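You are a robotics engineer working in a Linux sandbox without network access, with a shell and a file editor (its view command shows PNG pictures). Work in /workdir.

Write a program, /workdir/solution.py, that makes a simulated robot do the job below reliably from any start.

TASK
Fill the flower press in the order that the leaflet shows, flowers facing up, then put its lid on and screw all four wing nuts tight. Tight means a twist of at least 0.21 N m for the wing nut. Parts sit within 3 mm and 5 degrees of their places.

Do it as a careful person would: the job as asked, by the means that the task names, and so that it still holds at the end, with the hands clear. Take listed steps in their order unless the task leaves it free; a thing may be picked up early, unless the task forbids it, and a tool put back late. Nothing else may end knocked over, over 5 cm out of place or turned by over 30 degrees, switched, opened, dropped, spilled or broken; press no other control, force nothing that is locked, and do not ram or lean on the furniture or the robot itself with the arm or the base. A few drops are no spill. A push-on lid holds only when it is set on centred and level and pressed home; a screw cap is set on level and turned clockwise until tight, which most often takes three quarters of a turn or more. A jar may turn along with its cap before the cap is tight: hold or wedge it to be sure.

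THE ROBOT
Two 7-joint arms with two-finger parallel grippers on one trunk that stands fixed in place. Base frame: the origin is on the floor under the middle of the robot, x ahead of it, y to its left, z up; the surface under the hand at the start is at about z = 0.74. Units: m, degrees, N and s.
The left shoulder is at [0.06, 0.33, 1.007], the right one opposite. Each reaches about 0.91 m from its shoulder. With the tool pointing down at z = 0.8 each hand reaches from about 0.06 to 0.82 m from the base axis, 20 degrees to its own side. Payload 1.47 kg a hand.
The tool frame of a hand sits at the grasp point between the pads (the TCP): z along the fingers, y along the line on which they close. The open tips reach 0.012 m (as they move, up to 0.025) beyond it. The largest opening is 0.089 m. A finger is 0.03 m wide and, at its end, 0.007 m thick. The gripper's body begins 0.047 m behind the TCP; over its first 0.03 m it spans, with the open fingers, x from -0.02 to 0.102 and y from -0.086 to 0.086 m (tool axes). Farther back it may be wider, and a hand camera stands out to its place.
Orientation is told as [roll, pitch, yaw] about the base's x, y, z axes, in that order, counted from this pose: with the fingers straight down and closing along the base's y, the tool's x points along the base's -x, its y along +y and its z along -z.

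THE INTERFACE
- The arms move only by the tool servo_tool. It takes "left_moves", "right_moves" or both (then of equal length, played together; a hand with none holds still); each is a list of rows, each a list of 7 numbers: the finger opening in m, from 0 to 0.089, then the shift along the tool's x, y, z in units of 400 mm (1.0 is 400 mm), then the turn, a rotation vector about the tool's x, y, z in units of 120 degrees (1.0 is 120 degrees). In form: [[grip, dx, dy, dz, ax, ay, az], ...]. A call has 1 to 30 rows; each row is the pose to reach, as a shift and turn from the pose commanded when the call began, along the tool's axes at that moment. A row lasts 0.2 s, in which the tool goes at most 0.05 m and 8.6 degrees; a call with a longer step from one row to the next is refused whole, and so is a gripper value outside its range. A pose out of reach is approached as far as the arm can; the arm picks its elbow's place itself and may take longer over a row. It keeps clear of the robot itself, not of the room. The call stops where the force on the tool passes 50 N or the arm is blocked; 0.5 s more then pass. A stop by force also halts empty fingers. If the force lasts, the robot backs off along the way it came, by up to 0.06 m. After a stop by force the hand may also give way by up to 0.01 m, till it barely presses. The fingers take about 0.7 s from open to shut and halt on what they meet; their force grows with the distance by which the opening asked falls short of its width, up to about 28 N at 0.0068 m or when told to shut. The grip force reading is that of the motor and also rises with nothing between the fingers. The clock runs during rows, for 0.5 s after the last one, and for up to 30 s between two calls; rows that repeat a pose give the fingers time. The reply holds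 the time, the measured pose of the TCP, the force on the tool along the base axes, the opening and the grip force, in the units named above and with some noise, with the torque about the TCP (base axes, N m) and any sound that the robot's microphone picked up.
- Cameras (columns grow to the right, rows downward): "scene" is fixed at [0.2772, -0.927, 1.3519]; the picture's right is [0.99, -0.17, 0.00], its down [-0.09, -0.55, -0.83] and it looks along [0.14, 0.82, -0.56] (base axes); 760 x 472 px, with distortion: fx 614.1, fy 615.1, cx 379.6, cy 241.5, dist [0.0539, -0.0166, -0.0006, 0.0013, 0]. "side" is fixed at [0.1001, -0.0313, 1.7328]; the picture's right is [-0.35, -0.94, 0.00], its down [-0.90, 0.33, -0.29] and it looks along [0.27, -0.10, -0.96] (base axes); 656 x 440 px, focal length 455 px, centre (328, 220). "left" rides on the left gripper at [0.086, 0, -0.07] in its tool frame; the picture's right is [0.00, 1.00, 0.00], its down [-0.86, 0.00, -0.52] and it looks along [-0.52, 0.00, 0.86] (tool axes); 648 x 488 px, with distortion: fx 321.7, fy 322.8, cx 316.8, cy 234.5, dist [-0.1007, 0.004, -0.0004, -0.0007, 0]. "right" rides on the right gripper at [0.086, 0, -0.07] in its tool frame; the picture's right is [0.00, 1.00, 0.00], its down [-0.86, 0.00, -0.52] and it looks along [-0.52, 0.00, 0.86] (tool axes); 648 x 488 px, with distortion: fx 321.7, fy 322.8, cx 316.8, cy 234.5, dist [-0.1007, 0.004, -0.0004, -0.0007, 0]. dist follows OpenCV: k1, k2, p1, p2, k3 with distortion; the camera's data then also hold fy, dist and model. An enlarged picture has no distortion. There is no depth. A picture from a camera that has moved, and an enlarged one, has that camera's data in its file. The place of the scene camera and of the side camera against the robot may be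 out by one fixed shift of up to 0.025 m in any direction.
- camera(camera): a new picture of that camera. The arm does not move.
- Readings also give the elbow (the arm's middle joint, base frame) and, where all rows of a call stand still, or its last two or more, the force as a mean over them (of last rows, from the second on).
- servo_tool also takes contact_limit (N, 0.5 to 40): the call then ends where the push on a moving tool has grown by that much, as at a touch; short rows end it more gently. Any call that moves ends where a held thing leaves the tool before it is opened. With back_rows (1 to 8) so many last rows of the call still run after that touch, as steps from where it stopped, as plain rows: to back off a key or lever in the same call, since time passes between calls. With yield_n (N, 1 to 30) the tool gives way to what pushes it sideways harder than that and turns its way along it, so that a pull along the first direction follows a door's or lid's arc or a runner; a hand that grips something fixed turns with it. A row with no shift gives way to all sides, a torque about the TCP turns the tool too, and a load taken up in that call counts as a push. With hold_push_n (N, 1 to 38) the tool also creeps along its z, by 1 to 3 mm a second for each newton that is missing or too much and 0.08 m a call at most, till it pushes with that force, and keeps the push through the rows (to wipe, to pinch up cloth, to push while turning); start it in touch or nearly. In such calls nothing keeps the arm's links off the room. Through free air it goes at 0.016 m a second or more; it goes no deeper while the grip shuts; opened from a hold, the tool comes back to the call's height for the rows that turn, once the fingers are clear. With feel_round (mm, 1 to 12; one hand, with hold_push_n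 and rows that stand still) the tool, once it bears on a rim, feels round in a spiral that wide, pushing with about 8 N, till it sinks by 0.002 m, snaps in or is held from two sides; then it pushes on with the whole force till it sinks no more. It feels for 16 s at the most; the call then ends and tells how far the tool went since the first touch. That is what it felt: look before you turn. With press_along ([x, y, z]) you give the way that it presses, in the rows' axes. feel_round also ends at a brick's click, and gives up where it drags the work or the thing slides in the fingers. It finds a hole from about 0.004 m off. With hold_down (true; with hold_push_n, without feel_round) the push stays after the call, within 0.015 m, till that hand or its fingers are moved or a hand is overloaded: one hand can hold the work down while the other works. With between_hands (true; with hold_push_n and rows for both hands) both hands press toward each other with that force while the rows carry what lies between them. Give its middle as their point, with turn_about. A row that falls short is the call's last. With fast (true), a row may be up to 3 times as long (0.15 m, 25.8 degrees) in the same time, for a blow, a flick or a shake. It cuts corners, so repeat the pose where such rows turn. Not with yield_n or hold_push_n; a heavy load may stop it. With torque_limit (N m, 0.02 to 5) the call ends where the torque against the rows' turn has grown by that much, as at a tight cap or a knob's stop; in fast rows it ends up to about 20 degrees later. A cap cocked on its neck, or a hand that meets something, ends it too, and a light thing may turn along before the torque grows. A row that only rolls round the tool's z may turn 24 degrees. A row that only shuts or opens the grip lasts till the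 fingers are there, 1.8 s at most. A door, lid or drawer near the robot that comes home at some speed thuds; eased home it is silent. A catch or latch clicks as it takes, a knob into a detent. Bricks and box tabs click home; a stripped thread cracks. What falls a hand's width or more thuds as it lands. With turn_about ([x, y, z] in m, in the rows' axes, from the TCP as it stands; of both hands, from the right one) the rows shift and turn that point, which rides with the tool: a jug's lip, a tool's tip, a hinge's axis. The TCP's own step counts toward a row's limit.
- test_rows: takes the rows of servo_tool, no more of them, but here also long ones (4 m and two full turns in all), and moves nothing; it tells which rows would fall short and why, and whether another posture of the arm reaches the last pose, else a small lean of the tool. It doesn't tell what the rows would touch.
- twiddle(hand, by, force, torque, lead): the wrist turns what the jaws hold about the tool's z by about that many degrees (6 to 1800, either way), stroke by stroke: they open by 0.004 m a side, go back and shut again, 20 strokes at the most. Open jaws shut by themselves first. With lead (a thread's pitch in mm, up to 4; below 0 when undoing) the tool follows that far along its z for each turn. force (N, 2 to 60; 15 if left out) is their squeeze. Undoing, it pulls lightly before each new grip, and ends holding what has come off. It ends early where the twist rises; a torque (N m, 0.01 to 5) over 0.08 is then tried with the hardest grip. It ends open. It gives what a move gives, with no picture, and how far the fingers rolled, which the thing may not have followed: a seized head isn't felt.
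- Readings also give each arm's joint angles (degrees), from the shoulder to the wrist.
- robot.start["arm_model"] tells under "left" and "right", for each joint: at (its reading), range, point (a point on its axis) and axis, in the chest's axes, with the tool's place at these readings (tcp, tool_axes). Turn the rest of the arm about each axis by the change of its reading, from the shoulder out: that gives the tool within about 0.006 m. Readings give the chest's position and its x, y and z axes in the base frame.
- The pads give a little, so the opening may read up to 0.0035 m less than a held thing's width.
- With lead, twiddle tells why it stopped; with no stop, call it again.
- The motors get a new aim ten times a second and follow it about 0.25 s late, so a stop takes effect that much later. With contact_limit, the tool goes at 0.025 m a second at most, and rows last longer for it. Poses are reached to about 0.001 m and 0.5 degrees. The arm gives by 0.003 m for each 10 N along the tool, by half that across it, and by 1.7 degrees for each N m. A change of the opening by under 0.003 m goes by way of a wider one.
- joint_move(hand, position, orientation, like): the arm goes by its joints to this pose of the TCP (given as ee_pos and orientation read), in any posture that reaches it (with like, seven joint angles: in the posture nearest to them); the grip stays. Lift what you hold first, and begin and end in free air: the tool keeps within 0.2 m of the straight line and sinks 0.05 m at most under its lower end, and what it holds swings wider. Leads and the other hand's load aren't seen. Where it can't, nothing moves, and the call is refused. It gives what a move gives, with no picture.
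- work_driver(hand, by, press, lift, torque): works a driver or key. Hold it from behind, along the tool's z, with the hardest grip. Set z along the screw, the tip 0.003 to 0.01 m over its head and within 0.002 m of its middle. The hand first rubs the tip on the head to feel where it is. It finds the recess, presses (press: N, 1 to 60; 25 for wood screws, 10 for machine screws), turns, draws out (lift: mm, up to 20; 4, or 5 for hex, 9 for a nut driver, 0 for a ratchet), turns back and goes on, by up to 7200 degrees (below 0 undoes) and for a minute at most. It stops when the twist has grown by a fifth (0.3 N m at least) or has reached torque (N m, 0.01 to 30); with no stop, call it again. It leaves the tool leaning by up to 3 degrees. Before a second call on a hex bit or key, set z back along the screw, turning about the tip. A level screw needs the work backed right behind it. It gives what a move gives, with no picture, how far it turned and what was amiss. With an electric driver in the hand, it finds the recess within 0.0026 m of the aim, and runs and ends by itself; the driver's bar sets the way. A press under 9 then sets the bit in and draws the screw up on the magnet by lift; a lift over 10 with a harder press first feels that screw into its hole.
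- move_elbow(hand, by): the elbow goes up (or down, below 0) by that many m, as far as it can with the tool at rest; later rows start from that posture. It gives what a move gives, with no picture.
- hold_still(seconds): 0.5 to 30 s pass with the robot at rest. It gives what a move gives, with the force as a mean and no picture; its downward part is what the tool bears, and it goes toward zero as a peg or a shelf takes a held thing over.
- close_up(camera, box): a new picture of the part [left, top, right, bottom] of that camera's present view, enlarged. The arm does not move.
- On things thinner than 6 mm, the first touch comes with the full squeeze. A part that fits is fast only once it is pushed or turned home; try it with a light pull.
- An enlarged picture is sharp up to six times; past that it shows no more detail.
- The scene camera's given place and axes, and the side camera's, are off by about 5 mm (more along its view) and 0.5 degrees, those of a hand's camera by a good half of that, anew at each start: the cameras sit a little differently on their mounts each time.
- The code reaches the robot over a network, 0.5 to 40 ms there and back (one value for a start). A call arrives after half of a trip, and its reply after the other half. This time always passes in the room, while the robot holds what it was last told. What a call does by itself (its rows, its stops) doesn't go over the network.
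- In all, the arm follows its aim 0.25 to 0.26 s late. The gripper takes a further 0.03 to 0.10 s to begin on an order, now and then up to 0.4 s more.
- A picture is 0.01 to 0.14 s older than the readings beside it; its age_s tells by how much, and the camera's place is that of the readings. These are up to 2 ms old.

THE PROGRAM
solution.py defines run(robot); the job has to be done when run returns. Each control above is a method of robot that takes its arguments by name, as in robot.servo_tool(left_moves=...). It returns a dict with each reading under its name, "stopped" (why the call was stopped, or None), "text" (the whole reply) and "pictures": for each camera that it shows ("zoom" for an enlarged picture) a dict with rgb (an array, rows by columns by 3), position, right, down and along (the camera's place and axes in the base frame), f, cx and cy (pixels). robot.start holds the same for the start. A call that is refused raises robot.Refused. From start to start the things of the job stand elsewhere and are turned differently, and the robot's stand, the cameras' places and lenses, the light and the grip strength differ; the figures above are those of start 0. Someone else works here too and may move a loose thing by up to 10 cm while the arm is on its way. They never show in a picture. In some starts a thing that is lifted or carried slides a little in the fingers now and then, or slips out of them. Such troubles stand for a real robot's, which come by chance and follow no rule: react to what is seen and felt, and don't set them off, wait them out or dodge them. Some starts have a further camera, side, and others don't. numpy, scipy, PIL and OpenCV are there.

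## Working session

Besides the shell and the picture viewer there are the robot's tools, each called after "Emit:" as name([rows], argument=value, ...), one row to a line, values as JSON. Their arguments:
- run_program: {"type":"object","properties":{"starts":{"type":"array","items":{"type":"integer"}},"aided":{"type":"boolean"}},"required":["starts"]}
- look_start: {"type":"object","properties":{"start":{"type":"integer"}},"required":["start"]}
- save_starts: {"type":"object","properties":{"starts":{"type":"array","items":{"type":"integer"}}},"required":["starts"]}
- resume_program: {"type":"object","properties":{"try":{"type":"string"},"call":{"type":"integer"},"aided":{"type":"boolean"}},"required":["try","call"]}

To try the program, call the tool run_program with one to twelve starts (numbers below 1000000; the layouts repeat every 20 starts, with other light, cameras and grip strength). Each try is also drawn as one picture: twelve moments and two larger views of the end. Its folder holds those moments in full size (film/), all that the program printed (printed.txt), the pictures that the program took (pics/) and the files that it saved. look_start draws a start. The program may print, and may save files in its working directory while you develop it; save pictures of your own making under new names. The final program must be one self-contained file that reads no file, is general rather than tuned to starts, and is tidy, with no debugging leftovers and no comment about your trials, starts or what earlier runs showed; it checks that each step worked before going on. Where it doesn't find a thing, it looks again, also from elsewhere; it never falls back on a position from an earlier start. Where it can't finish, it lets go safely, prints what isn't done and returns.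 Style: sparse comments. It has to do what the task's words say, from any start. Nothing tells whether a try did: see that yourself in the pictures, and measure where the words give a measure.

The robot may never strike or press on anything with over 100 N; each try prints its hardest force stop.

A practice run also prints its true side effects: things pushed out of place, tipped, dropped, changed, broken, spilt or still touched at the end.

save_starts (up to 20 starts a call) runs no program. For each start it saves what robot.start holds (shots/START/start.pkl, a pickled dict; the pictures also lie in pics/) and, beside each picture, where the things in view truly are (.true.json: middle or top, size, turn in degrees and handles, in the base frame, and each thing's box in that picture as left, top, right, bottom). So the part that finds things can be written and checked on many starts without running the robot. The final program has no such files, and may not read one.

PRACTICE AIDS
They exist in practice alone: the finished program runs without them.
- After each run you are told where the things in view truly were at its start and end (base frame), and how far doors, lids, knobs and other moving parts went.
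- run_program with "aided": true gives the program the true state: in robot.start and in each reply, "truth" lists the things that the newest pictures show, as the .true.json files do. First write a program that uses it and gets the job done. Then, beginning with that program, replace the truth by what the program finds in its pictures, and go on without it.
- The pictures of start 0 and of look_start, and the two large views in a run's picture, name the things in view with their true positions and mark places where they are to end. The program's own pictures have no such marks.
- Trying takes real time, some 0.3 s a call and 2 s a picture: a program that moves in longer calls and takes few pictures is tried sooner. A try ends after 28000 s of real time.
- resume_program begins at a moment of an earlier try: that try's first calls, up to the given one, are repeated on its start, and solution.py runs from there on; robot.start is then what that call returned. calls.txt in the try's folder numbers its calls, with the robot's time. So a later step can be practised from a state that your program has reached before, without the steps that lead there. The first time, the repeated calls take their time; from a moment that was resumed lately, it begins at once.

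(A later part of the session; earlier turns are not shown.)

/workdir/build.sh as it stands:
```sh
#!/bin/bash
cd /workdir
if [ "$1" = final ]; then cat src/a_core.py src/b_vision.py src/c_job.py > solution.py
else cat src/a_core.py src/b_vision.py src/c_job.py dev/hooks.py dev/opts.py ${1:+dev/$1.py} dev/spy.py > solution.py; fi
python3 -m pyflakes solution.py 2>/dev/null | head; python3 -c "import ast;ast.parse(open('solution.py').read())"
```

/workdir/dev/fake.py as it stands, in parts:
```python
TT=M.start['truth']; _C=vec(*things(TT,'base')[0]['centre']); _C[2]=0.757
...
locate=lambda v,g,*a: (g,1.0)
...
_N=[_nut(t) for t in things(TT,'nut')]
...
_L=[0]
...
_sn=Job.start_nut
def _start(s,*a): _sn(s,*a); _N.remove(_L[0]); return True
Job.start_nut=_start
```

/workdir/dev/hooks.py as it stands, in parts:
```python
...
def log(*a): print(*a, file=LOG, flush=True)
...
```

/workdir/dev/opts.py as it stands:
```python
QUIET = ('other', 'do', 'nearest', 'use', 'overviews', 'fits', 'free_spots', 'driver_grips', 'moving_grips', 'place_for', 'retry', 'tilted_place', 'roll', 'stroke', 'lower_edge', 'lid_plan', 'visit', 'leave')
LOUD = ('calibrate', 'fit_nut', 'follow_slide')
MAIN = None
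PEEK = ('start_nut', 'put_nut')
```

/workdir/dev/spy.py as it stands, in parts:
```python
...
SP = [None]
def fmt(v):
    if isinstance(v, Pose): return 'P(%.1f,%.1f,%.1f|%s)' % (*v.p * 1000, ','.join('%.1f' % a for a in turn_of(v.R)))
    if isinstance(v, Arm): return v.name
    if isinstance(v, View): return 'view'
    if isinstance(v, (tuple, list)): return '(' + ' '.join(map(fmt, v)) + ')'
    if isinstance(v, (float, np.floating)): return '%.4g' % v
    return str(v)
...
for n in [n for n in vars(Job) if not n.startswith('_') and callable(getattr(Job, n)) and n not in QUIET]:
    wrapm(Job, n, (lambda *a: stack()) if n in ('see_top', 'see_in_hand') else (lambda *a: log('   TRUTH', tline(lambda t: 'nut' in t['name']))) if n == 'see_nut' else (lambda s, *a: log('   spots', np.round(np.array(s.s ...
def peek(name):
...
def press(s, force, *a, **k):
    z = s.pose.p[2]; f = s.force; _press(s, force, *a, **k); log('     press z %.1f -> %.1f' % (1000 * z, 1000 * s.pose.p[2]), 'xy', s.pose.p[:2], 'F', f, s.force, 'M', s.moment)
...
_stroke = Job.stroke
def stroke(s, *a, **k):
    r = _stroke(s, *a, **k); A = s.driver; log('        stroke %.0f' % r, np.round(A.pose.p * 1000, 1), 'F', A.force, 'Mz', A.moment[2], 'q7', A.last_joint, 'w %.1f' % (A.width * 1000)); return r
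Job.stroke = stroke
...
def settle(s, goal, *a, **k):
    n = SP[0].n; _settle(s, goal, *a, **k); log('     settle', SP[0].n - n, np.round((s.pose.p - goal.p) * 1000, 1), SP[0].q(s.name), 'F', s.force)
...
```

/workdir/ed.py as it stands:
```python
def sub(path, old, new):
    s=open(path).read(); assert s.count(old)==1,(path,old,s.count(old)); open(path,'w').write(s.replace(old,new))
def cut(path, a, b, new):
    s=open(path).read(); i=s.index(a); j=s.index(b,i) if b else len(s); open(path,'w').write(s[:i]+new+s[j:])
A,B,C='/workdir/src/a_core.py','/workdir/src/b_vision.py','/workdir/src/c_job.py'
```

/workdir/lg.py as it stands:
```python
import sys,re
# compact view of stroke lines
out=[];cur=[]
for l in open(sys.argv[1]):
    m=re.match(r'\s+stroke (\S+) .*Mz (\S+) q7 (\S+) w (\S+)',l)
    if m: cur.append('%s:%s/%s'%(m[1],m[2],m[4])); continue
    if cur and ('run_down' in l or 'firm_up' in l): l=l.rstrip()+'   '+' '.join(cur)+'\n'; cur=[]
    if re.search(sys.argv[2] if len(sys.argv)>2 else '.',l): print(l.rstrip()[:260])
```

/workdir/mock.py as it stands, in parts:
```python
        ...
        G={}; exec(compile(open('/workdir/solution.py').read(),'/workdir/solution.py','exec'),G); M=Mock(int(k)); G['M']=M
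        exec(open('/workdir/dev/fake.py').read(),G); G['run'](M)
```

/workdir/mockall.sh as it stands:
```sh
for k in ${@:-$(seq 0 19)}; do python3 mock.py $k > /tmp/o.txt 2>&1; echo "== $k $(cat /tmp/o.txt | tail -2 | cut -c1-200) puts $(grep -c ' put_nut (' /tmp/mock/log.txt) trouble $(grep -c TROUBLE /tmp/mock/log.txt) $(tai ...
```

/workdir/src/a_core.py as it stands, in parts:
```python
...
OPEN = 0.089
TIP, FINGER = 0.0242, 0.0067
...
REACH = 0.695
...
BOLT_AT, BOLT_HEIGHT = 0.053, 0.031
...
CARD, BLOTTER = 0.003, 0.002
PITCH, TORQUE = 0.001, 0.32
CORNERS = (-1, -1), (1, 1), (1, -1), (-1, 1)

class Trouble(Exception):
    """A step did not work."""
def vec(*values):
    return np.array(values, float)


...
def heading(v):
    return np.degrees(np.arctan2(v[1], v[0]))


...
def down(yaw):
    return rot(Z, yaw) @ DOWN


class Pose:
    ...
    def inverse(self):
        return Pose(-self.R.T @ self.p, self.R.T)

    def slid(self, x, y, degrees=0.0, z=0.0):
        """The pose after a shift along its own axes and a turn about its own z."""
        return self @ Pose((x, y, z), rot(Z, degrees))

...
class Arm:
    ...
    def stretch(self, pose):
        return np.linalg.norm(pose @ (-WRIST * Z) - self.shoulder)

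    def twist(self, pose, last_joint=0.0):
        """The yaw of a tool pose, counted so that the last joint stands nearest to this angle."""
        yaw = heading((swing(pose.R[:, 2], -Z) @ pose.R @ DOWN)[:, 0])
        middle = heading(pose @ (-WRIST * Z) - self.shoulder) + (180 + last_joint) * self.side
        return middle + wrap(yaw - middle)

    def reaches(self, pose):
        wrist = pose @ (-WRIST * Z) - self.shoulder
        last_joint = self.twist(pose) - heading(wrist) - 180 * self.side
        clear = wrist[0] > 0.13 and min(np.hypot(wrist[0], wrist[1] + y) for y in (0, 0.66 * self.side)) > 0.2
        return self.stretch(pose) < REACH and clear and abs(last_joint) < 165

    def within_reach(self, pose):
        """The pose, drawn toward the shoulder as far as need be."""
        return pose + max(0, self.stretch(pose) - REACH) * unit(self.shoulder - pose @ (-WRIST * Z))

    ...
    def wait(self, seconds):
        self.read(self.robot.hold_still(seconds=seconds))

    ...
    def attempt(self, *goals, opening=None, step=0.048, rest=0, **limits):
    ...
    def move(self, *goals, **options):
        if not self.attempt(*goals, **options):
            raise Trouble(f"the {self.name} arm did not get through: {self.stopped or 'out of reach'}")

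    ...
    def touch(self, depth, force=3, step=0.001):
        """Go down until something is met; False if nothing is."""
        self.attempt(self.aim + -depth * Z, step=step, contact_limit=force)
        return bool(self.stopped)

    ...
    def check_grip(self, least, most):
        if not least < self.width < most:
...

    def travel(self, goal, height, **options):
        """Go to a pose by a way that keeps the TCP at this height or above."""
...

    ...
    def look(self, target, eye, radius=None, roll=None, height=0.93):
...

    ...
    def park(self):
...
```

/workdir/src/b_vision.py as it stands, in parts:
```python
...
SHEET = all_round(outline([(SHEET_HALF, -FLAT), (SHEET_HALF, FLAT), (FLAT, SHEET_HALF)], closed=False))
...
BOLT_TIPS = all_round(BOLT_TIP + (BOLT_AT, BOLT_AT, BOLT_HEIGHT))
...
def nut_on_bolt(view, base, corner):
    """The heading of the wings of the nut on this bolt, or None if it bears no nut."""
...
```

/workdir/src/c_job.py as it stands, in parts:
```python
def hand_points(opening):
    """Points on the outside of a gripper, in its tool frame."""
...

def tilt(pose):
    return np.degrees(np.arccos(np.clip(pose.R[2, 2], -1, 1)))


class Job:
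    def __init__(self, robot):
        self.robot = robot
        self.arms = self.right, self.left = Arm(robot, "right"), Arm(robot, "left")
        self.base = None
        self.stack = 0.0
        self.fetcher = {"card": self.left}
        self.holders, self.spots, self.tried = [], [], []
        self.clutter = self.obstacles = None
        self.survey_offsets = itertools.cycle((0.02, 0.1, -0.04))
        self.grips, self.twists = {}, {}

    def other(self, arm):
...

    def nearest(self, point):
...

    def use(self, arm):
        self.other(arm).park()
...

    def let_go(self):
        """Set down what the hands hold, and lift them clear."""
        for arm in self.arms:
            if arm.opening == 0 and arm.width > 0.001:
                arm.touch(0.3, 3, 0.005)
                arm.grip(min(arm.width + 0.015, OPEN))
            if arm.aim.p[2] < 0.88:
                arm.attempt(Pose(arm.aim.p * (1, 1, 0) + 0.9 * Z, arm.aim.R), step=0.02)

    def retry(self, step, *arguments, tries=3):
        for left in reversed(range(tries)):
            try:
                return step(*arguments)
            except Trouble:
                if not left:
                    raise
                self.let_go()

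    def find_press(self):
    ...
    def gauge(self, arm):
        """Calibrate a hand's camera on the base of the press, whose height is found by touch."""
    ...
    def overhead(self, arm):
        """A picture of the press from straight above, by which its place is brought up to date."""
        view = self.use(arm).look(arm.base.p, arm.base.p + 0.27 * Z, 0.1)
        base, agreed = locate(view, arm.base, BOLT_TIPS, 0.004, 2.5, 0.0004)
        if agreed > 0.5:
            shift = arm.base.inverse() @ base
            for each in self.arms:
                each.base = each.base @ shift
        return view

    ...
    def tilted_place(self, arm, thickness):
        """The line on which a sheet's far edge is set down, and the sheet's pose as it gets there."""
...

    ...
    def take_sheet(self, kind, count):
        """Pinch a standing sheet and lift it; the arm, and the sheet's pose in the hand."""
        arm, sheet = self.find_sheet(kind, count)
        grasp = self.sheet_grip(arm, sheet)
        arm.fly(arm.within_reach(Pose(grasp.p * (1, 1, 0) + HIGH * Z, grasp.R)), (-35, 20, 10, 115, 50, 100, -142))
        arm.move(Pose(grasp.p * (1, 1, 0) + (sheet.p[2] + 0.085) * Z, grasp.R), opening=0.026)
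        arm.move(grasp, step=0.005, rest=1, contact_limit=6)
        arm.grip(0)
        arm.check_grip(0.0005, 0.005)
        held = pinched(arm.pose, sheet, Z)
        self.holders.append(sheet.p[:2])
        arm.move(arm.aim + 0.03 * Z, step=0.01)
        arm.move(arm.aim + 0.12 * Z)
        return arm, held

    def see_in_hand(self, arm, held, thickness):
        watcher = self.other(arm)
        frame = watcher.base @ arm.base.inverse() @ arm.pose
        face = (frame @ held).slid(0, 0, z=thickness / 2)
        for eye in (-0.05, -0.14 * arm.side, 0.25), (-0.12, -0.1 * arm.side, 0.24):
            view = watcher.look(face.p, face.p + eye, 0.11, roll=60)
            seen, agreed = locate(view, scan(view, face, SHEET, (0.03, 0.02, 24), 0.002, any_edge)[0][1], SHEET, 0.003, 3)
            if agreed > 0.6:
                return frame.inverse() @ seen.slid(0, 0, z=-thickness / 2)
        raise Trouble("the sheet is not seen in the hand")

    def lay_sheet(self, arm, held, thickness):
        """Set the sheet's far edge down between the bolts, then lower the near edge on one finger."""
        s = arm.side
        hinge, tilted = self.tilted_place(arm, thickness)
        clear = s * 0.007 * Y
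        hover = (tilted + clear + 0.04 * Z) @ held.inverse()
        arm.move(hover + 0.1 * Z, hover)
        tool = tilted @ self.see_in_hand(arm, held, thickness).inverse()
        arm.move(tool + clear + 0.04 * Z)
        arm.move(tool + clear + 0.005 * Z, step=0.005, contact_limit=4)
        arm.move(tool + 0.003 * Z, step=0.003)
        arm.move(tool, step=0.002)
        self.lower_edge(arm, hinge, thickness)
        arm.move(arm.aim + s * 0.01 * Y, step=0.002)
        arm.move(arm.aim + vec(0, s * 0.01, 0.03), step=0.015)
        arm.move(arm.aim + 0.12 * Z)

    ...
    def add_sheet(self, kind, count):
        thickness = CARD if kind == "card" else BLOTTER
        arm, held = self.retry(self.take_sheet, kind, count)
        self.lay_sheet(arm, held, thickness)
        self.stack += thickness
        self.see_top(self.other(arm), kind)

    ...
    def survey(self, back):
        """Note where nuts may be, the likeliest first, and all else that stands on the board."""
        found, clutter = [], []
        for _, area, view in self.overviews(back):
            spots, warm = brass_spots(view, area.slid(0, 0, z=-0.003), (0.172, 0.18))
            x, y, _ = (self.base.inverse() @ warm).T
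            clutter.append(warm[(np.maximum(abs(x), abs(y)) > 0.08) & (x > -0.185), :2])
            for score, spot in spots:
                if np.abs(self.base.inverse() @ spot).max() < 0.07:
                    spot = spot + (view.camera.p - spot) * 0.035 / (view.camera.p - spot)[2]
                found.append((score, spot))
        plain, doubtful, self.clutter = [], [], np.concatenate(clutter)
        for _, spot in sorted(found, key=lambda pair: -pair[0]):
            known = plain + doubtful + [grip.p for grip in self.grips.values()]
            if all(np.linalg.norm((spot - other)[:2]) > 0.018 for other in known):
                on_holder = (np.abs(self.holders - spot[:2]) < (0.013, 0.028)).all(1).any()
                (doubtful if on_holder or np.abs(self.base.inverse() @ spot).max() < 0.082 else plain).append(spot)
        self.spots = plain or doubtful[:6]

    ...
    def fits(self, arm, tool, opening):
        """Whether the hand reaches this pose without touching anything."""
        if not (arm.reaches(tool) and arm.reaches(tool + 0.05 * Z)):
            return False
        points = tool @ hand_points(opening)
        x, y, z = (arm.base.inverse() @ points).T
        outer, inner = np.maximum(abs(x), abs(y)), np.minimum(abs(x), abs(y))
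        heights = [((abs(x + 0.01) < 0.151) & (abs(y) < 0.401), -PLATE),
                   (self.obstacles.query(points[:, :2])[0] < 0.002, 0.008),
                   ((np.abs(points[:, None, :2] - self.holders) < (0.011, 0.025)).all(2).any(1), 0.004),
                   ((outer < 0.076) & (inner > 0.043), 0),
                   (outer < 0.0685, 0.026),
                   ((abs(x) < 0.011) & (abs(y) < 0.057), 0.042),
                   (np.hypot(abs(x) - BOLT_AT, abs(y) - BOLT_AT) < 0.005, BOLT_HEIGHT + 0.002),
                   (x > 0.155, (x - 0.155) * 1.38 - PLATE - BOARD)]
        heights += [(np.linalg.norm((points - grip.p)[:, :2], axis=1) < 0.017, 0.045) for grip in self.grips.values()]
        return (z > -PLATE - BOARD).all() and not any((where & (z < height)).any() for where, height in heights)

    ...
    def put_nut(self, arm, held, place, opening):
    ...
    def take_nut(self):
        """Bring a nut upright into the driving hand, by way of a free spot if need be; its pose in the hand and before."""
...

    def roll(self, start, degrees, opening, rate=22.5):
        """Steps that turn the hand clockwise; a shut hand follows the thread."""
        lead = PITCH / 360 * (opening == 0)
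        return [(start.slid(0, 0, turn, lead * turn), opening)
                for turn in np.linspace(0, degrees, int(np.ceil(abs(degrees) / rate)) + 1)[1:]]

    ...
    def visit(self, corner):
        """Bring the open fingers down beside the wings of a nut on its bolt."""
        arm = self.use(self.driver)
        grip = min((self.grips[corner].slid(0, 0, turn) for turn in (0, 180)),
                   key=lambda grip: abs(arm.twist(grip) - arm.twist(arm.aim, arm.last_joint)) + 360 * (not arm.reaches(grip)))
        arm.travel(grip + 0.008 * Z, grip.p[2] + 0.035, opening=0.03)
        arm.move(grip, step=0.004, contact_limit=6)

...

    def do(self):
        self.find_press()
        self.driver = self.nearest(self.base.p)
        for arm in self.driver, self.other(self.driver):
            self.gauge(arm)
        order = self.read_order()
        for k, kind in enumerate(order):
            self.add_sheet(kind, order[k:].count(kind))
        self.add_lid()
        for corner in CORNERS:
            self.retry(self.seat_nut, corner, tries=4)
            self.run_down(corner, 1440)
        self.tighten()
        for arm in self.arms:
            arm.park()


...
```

```bash
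cd /workdir; python3 - <<'E'
from ed import *
sub(C,"self.grips, self.twists = {}, {}","self.wings, self.turned, self.twists = {}, dict.fromkeys(CORNERS, 0.0), dict.fromkeys(CORNERS, 0.0)")
cut(C,"    def let_go(self):","    def retry(",'''    def let_go(self):
        """Set down what the hands hold, and lift them clear."""
        self.wings = {}
        for arm in self.arms:
            if arm.opening == 0 and arm.width > 0.001:
                arm.touch(0.3, 3, 0.005)
            if arm.aim.p[2] < 0.88:
                arm.grip(min(arm.width + 0.015, OPEN))
                arm.attempt(Pose(arm.aim.p * (1, 1, 0) + 0.9 * Z, arm.aim.R), step=0.02)

''')
cut(C,"        view = self.use(arm).look(arm.base.p, arm.base.p + 0.27 * Z, 0.1)","        return view",'''        view = self.use(arm).look(arm.base.p, arm.base.p + 0.27 * Z, 0.11)
        base, agreed = locate(view, arm.base, BOLT_TIPS, 0.008, 2.5, 0.0005)
        shift = arm.base.inverse() @ base
        if agreed > 0.4 + 40 * np.linalg.norm(shift.p):
            for each in self.arms:
                each.base = each.base @ shift
''')
sub(C,"[grip.p for grip in self.grips.values()]","[self.bolt(corner) for corner in self.wings]")
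sub(C,"heights += [(np.linalg.norm((points - grip.p)[:, :2], axis=1) < 0.017, 0.045) for grip in self.grips.values()]",
      "heights += [(np.hypot(*(points - self.bolt(corner)).T[:2]) < 0.017, 0.045) for corner in self.wings]")
cut(C,"    def roll(self, start","    def do(self):",'''    def bolt(self, corner):
        return self.driver.base @ vec(*np.multiply(corner, BOLT_AT), BOLT_HEIGHT)

    def see_bolts(self):
        """Note from above which bolts bear a nut, and how its wings stand."""
        view = self.overhead(self.driver)
        seen = {corner: nut_on_bolt(view, self.driver.base, corner) for corner in CORNERS}
        self.wings = {corner: yaw for corner, yaw in seen.items() if yaw is not None}

    def start_nut(self, held, bolt):
        """Set the held nut on a bolt and turn it; whether the thread has taken it."""
        arm = self.driver
        R = down(heading(bolt - arm.shoulder) + 180 * arm.side + 135)
        above = Pose(bolt + 0.005 * Z - R @ held.p, R)
        arm.travel(above + 0.008 * Z, 0.85)
        arm.settle(above, 0.0006, step=0.004, contact_limit=6)
        if arm.touch(0.013):
            arm.press(4)
            first = arm.pose.p[2]
            arm.press(4, rolling(arm.aim, 260, 0, 14), torque_limit=0.15)
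            if first - arm.pose.p[2] > 0.0004:
                return True
        # A nut that has caught the thread makes a light pull feel the weight of the press.
        low = arm.aim
        arm.move(low + 0.004 * Z, step=0.001)
        arm.wait(1.5)
        caught = arm.force[2] < -1.3
        if caught:
            arm.move(low, step=0.001)
        return caught

    def seat_nut(self, corner):
        self.see_bolts()
        if corner not in self.wings:
            held, origin = self.take_nut()
            if self.start_nut(held, self.bolt(corner)):
                self.leave()
            else:
                self.put_nut(self.driver, held, origin, 0.011)
            self.see_bolts()
        if corner not in self.wings:
            raise Trouble("a nut does not take the thread")

    def nut_grip(self, corner):
        height = TIP + 0.009 - PITCH * self.turned[corner] / 360
        return Pose(self.bolt(corner) + height * Z, down(self.wings[corner]))

    def visit(self, corner):
        """Bring the open fingers down beside the wings of a nut on its bolt."""
        arm = self.use(self.driver)
        if corner not in self.wings:
            self.see_bolts()
        if corner not in self.wings:
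            raise Trouble("a nut is no longer seen on its bolt")
        grip = min((self.nut_grip(corner).slid(0, 0, turn) for turn in (0, 180)),
                   key=lambda grip: abs(arm.twist(grip) - arm.twist(grip, 0) + arm.twist(grip) - arm.twist(arm.aim, arm.last_joint)) + 360 * (not arm.reaches(grip)))
        arm.travel(grip + 0.008 * Z, grip.p[2] + 0.035, opening=0.03)
        arm.move(grip, step=0.004, contact_limit=6)

    def leave(self):
        self.driver.grip(0.03)
        self.driver.move(self.driver.aim + 0.035 * Z)

    def stroke(self, corner, degrees, opening, torque, rate):
        """Turn a nut by this much at most, with a new grip if the wrist needs one."""
        arm = self.driver
        grip, wound = Pose(self.nut_grip(corner).p, arm.aim.R), -arm.side * arm.last_joint
        steps = [(grip, arm.opening)]
        if wound > 0 and wound + degrees > 110:
            steps = [(arm.aim, 0.048), (grip, 0.048)] + rolling(grip, -180, 0.048, 22.5)
            grip, wound = steps[-1][0], wound - 180
        steps += [(grip, opening)] * (steps[-1][1] != opening) + rolling(grip, min(degrees, 115 - wound), opening, rate)
        arm.play(steps + steps[-1:], torque_limit=torque)
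        self.turned[corner] += (grip.yaw - arm.pose.yaw + 20) % 360 - 20
        self.wings[corner] = arm.pose.yaw
        arm.check_grip(0.001, 0.012)

    def run_down(self, corner, total):
        """Spin a nut down until it has turned this far in all, or bears; a loose grip does not drag the press."""
        self.visit(corner)
        stops = 0
        while self.turned[corner] < total - 10 and stops < 2:
            self.stroke(corner, min(total - self.turned[corner], 180), SLOT, 0.15, RATE)
            stops = stops + 1 if self.driver.stopped else 0
        self.leave()

    def firm_up(self, corner):
        """Turn a nut on in small steps until it resists twice running; whether it did so at once."""
        self.visit(corner)
        twists = []
        while len(twists) < 6 and not (len(twists) > 1 and min(twists[-2:]) > TORQUE):
            self.stroke(corner, 5 if self.twists[corner] > 0.18 else 12, 0, 0.7, 8)
            self.twists[corner] = 1.0 if self.driver.stopped else self.driver.moment[2]
            twists.append(self.twists[corner])
        self.leave()
        return min(twists) > TORQUE

    def tighten(self):
        """Tighten crosswise, a little at a time so that the lid stays level, until a round finds all nuts tight."""
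        self.see_bolts()
        for total, corner in itertools.product((1640, 1750), CORNERS):
            self.retry(self.run_down, corner, total)
        for _ in range(15):
            if all([self.retry(self.firm_up, corner) for corner in CORNERS]):
                return
        raise Trouble("the nuts do not get tight")

''')
sub(C,"key=lambda grip: abs(arm.twist(grip) - arm.twist(grip, 0) + arm.twist(grip) - arm.twist(arm.aim, arm.last_joint)) + 360 * (not arm.reaches(grip)))",
      "key=lambda grip: abs(arm.twist(grip) - arm.twist(arm.aim, arm.last_joint)) + 360 * (not arm.reaches(grip)))")
sub(C,'''            self.retry(self.seat_nut, corner, tries=4)
            self.run_down(corner, 1440)''','''            self.retry(self.seat_nut, corner, tries=12)
            self.retry(self.run_down, corner, 1440)''')
sub(C,'''def tilt(pose):''','''def rolling(start, degrees, opening, rate):
    """Steps that turn a hand clockwise, following the thread."""
    return [(start.slid(0, 0, turn, PITCH * max(turn, 0) / 360), opening)
            for turn in np.linspace(0, degrees, int(np.ceil(abs(degrees) / rate)) + 1)[1:]]


def tilt(pose):''')
sub(A,"PITCH, TORQUE = 0.001, 0.32","PITCH, TORQUE = 0.001, 0.32\nSLOT, RATE = 0.008, 22.5")
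# carry
sub(C,'''        arm.move(arm.aim + 0.03 * Z, step=0.01)
        arm.move(arm.aim + 0.12 * Z)
        return arm, held
''','''        arm.move(arm.aim + 0.04 * Z, step=0.01)
        return arm, held

    def hover(self, arm, thickness):
        return self.tilted_place(arm, thickness)[1] + vec(0, 0.007 * arm.side, 0.065 - self.stack / 2)

    def carry_sheet(self, arm, held, thickness):
        """Take a sheet to above the press, and tip it face up on the first part of the way."""
        start, hover = (arm.aim @ held).p, self.hover(arm, thickness)
        tipped = Pose(start + (hover.p - start) * (0.2, 0.35, 1) + 0.015 * X, hover.R)
        arm.move(arm.within_reach(tipped @ held.inverse()), hover @ held.inverse())
''')
sub(C,'''        hover = (tilted + clear + 0.04 * Z) @ held.inverse()
        arm.move(hover + 0.1 * Z, hover)
        tool = tilted @ self.see_in_hand(arm, held, thickness).inverse()
''','''        tool = tilted @ held.inverse()
''')
sub(C,'''        self.lay_sheet(arm, held, thickness)
''','''        self.carry_sheet(arm, held, thickness)
        self.lay_sheet(arm, self.see_in_hand(arm, held, thickness), thickness)
''')
sub('dev/spy.py',"log('        stroke %.0f' % r,","log('        stroke %.0f' % (s.turned[a[0]] - t0),")
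sub('dev/spy.py',"    r = _stroke(s, *a, **k); A","    t0 = s.turned[a[0]]; r = _stroke(s, *a, **k); A")
sub('dev/spy.py',"in ('see_top', 'see_in_hand')","in ('see_top', 'see_in_hand', 'see_bolts')")
sub('dev/opts.py',"'roll', ","'bolt', 'nut_grip', 'hover', ")
sub('dev/fake.py',"def _start(s,*a): _sn(s,*a); _N.remove(_L[0]); return True","_ON=[]\nnut_on_bolt=lambda v,b,c: 33.0 if any(np.linalg.norm((b@vec(c[0]*.053,c[1]*.053,.031))-p)<.01 for p in _ON) else None\ndef _start(s,*a): _sn(s,*a); _N.remove(_L[0]); _ON.append(a[1]); return True")
E
cat >> dev/fake.py <<'E'
# clearance of the carry
_cs=Job.carry_sheet
def _carry(s,arm,held,th):
    rec=[]; pl=Arm.play
    def play(a,steps,**k): rec.extend(steps); return pl(a,steps,**k)
    Arm.play=play
    try: r=_cs(s,arm,held,th)
    finally: Arm.play=pl
    rest=[vec(*t['centre']) for t in TT if t['tilt']>80 and 'nut' not in t['name'] and all(np.hypot(*(t['centre'][:2]-h))>.02 for h in s.holders)]
    def dist(P): return min([np.linalg.norm(np.maximum(np.abs(P-c)-(0.0015,.06,.06),0),axis=1).min() for c in rest]+[1])
    hp=hand_points(0.003); hp=np.concatenate([hp]+[a*(1-k)+b*k for k in (.25,.5,.75) for a,b in [(hp[:-14],hp[14:])]]+[hp*(1,0,1)])
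    log('   CARRY hand-sheet %.0f sheet-sheet %.0f hand z %.0f sheet z %s stretch %.3f'%(1000*min(dist(p@hp) for p,_ in rec),1000*min(dist(p@held@SHEET[:,0]) for p,_ in rec),1000*min((p@hp)[:,2].min()-.748 for p,_ in rec),[int(1000*((p@held@SHEET[:,0])[:,2].min()-.748)) for p,_ in rec[::3]],max(arm.stretch(p) for p,_ in rec)))
    return r
Job.carry_sheet=_carry
E
./build.sh; bash mockall.sh 0 7 9 10 3; for k in 9 10 3; do grep CARRY /tmp/mock/log$k.txt; done; python3 lg.py /tmp/mock/log3.txt 'run_down' | head -6
```

```text
== 0  puts 0 trouble 0 END t830 real 3 calls 435
== 7  puts 2 trouble 0 END t872 real 5 calls 461
== 9  puts 2 trouble 0 END t882 real 5 calls 462
== 10  puts 0 trouble 0 END t823 real 4 calls 433
== 3  puts 1 trouble 0 END t842 real 4 calls 452
   CARRY hand-sheet 26 sheet-sheet 23 hand z 54 sheet z [40, 45, 56, 70, 75, 75] stretch 0.472
   CARRY hand-sheet 19 sheet-sheet 69 hand z 81 sheet z [41, 49, 60, 73, 76] stretch 0.534
   CARRY hand-sheet 28 sheet-sheet 23 hand z 54 sheet z [40, 46, 58, 72, 77, 77] stretch 0.472
   CARRY hand-sheet 80 sheet-sheet 35 hand z 82 sheet z [41, 50, 62, 75, 78, 78] stretch 0.511
   CARRY hand-sheet 28 sheet-sheet 23 hand z 55 sheet z [40, 46, 59, 74, 80, 80] stretch 0.472
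   CARRY hand-sheet 309 sheet-sheet 214 hand z 83 sheet z [42, 51, 63, 77, 81, 81] stretch 0.473
   CARRY hand-sheet 26 sheet-sheet 23 hand z 54 sheet z [40, 45, 56, 70, 75, 75] stretch 0.649
   CARRY hand-sheet 3 sheet-sheet 35 hand z 78 sheet z [43, 53, 65, 77, 77] stretch 0.695
   CARRY hand-sheet 28 sheet-sheet 23 hand z 54 sheet z [40, 46, 58, 72, 77, 77] stretch 0.649
   CARRY hand-sheet 22 sheet-sheet 0 hand z 70 sheet z [44, 56, 68, 79, 80, 79] stretch 0.698
   CARRY hand-sheet 28 sheet-sheet 23 hand z 55 sheet z [40, 46, 59, 74, 80, 80] stretch 0.649
   CARRY hand-sheet 309 sheet-sheet 214 hand z 83 sheet z [42, 51, 63, 77, 81] stretch 0.685
   CARRY hand-sheet 26 sheet-sheet 23 hand z 54 sheet z [40, 45, 56, 70, 75, 75] stretch 0.622
   CARRY hand-sheet 13 sheet-sheet 64 hand z 82 sheet z [41, 49, 61, 74, 77] stretch 0.695
   CARRY hand-sheet 28 sheet-sheet 23 hand z 54 sheet z [40, 46, 58, 72, 77, 77] stretch 0.622
   CARRY hand-sheet 35 sheet-sheet 7 hand z 70 sheet z [44, 57, 69, 80, 80, 79] stretch 0.695
   CARRY hand-sheet 28 sheet-sheet 23 hand z 55 sheet z [40, 46, 59, 74, 80, 80] stretch 0.622
   CARRY hand-sheet 309 sheet-sheet 214 hand z 83 sheet z [42, 51, 63, 77, 81, 81] stretch 0.647
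#277 t513 run_down ((-1 -1) 1440) -> None   140:0.4/8.0 180:0.4/8.0 180:0.4/8.0 180:0.4/8.0 180:0.4/8.0 180:0.4/8.0 180:0.4/8.0 180:0.4/8.0 40:0.4/8.0
#311 t586 run_down ((1 1) 1440) -> None   133:0.4/8.0 180:0.4/8.0 180:0.4/8.0 180:0.4/8.0 180:0.4/8.0 180:0.4/8.0 180:0.4/8.0 180:0.4/8.0 47:0.4/8.0
#345 t659 run_down ((1 -1) 1440) -> None   143:0.4/8.0 180:0.4/8.0 180:0.4/8.0 180:0.4/8.0 180:0.4/8.0 180:0.4/8.0 180:0.4/8.0 180:0.4/8.0 37:0.4/8.0
#379 t736 run_down ((-1 1) 1440) -> None   130:0.4/8.0 180:0.4/8.0 180:0.4/8.0 180:0.4/8.0 180:0.4/8.0 180:0.4/8.0 180:0.4/8.0 180:0.4/8.0 50:0.4/8.0
 #387 t747 run_down ((-1 -1) 1640) -> None   142:0.4/8.0 58:0.4/8.0
 #393 t757 run_down ((1 1) 1640) -> None   133:0.4/8.0 67:0.4/8.0
```

```bash
cd /workdir; python3 - <<'E'
from ed import *
cut(C,"        tipped = Pose(start + (hover.p - start) * (0.2","    def see_in_hand",'''        ways = [Pose(start + (hover.p - start) * (0.2, share, 1) + 0.015 * X, hover.R) for share in (0.35, 0.5, 0.7)]
        ways = [tool for tool in (way @ held.inverse() for way in ways) if arm.stretch(tool) < REACH]
        arm.move(*ways[:1], hover @ held.inverse())

''')
sub(C,"0.065 - self.stack / 2","0.057 - self.stack / 2")
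E
./build.sh; for k in 0 1 2 3 4 5 6 7 9 10 11 12 14; do python3 mock.py $k >/dev/null; echo $k $(grep CARRY /tmp/mock/log.txt | awk '{printf "%s/%s/%s ", $3,$5,$NF}'); done; grep CARRY /tmp/mock/log.txt | head -4
```

```text
0 20/23/0.511 19/69/0.615 22/23/0.511 80/35/0.605 24/23/0.511 308/214/0.539
1 20/23/0.653 9/74/0.673 22/23/0.653 80/35/0.695 24/23/0.653 308/214/0.673
2 20/23/0.549 19/69/0.644 22/23/0.549 80/35/0.623 24/23/0.549 308/214/0.578
3 20/23/0.623 9/74/0.670 22/23/0.623 58/37/0.685 24/23/0.623 308/214/0.648
4 20/23/0.599 19/69/0.693 22/23/0.598 80/35/0.668 24/23/0.598 308/214/0.628
5 20/23/0.451 19/69/0.551 22/23/0.451 80/35/0.536 24/23/0.451 308/214/0.480
6 20/23/0.557 19/69/0.661 22/23/0.556 80/35/0.648 24/23/0.556 308/214/0.587
7 20/23/0.538 19/69/0.572 22/23/0.538 80/35/0.537 24/23/0.538 308/214/0.523
9 20/23/0.472 19/69/0.534 22/23/0.472 80/35/0.511 24/23/0.472 308/214/0.474
10 20/23/0.649 8/74/0.691 22/23/0.649 59/53/0.697 24/23/0.649 308/214/0.685
11 20/23/0.648 9/74/0.677 22/23/0.648 67/35/0.677 24/23/0.648 308/214/0.677
12 20/23/0.581 19/69/0.622 22/23/0.581 80/35/0.584 24/23/0.581 308/214/0.573
14 20/23/0.649 9/74/0.677 22/23/0.648 67/35/0.678 24/23/0.648 308/214/0.677
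   CARRY hand-sheet 20 sheet-sheet 23 hand z 53 sheet z [39, 42, 52, 63, 67, 67] stretch 0.649
   CARRY hand-sheet 9 sheet-sheet 74 hand z 78 sheet z [40, 46, 56, 66] stretch 0.677
   CARRY hand-sheet 22 sheet-sheet 23 hand z 54 sheet z [39, 43, 53, 65, 69, 69] stretch 0.648
   CARRY hand-sheet 67 sheet-sheet 35 hand z 79 sheet z [41, 47, 57, 68, 70] stretch 0.678
```

```bash
cd /workdir; cat > dev/drop.py <<'E'
# own practice drops: open the fingers somewhere on the way
def own_drop(job, kind, count, f):
    S = SP[0]; th = CARD if kind == 'card' else BLOTTER
    arm, held = job.take_sheet(kind, count)
    rec = []; arm.play = lambda steps, **k: rec.extend(steps) or True
    job.carry_sheet(arm, held, th); del arm.play
    n = int(round(f * len(rec)))
    if n: arm.play(rec[:n])
    log('DROP', kind, 'f %.2f' % f, fmt(arm.aim @ held))
    arm.grip(0.03); arm.move(arm.aim @ Pose((0, 0, -0.03)), step=0.03); arm.move(arm.aim + 0.1 * Z)
    return arm, (arm.aim @ held).p
def loose(job):
    return [t for t in SP[0].truth if ('card' in t['name'] or 'blotter' in t['name']) and abs(t['centre'][2] - .808) > .002 and not (np.hypot(*(t['centre'] - job.base.p)[:2]) < .004 and t['tilt'] < 2)]
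def prologue(job):
    job.find_press(); job.driver = job.nearest(job.base.p)
    for arm in job.driver, job.other(job.driver): job.gauge(arm)
    return ['card', 'pansy', 'card', 'fern', 'card', 'marigold']
def MAIN(robot):
    job = Job(robot); rng = np.random.default_rng(int(abs(sum(robot.start['left_ee_pos']) * 1e4)))
    order = prologue(job); n = rng.choice([0, 1, 2, 2, 3, 4]); log('N', n)
    for k in range(n): job.add_sheet(order[k], order[k:].count(order[k]))
    for k in n, n + 1:
        arm, p = own_drop(job, order[k], order[k:].count(order[k]), rng.uniform(0, 1))
        robot.tag = 'wide'
        area = arm.base.slid(0, 0.19 * arm.side)
        for back in 0.02, 0.12: arm.look(area.p, area @ vec(-back, 0, 0.42))
        L = [t for t in loose(job) if order[k] in t['name']]
        log('LANDED', [(t['name'], np.round((t['centre'] - job.base.p) * 1000), t['yaw'], t['tilt']) for t in L])
        if L:
            c = vec(*L[0]['centre']); robot.tag = 'near'
            for e in (0, 0, .3), (-.15, .08 * arm.side, .26), (-.08, -.15 * arm.side, .26): arm.look(c, c + e, 0.11)
        robot.tag = ''; arm.park()
E
./build.sh drop; python3 mock.py 3; tail -3 /tmp/mock/log.txt | cut -c1-200
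```

```text
EXC          ~~~~~~~~^^^^^^^^^^^^^^^^^^^^^^^^^^^^^^^^^^^^^^^^^^^^^^^^^^^^^^^^^^^^^
  File "/workdir/solution.py", line 1293, in own_drop
    job.carry_sheet(arm, held, th); del arm.play
    ~~~~~~~~~~~~~~~^^^^^^^^^^^^^^^
  File "<string>", line 49, in _carry
ValueError: min() iterable argument is empty

ValueError: min() iterable argument is empty

END t116 real 1 calls 66
```

```bash
cd /workdir; python3 - <<'E'
from ed import *
sub('dev/fake.py',"    rest=[vec","    if not rec: return r\n    rest=[vec")
E
python3 mock.py 3; tail -3 /tmp/mock/log.txt | cut -c1-200
```

```text
LANDED []
     fly left t159 [  0   0   0   0   0   0 -58] err 0.0
END t159 real 1 calls 95
```

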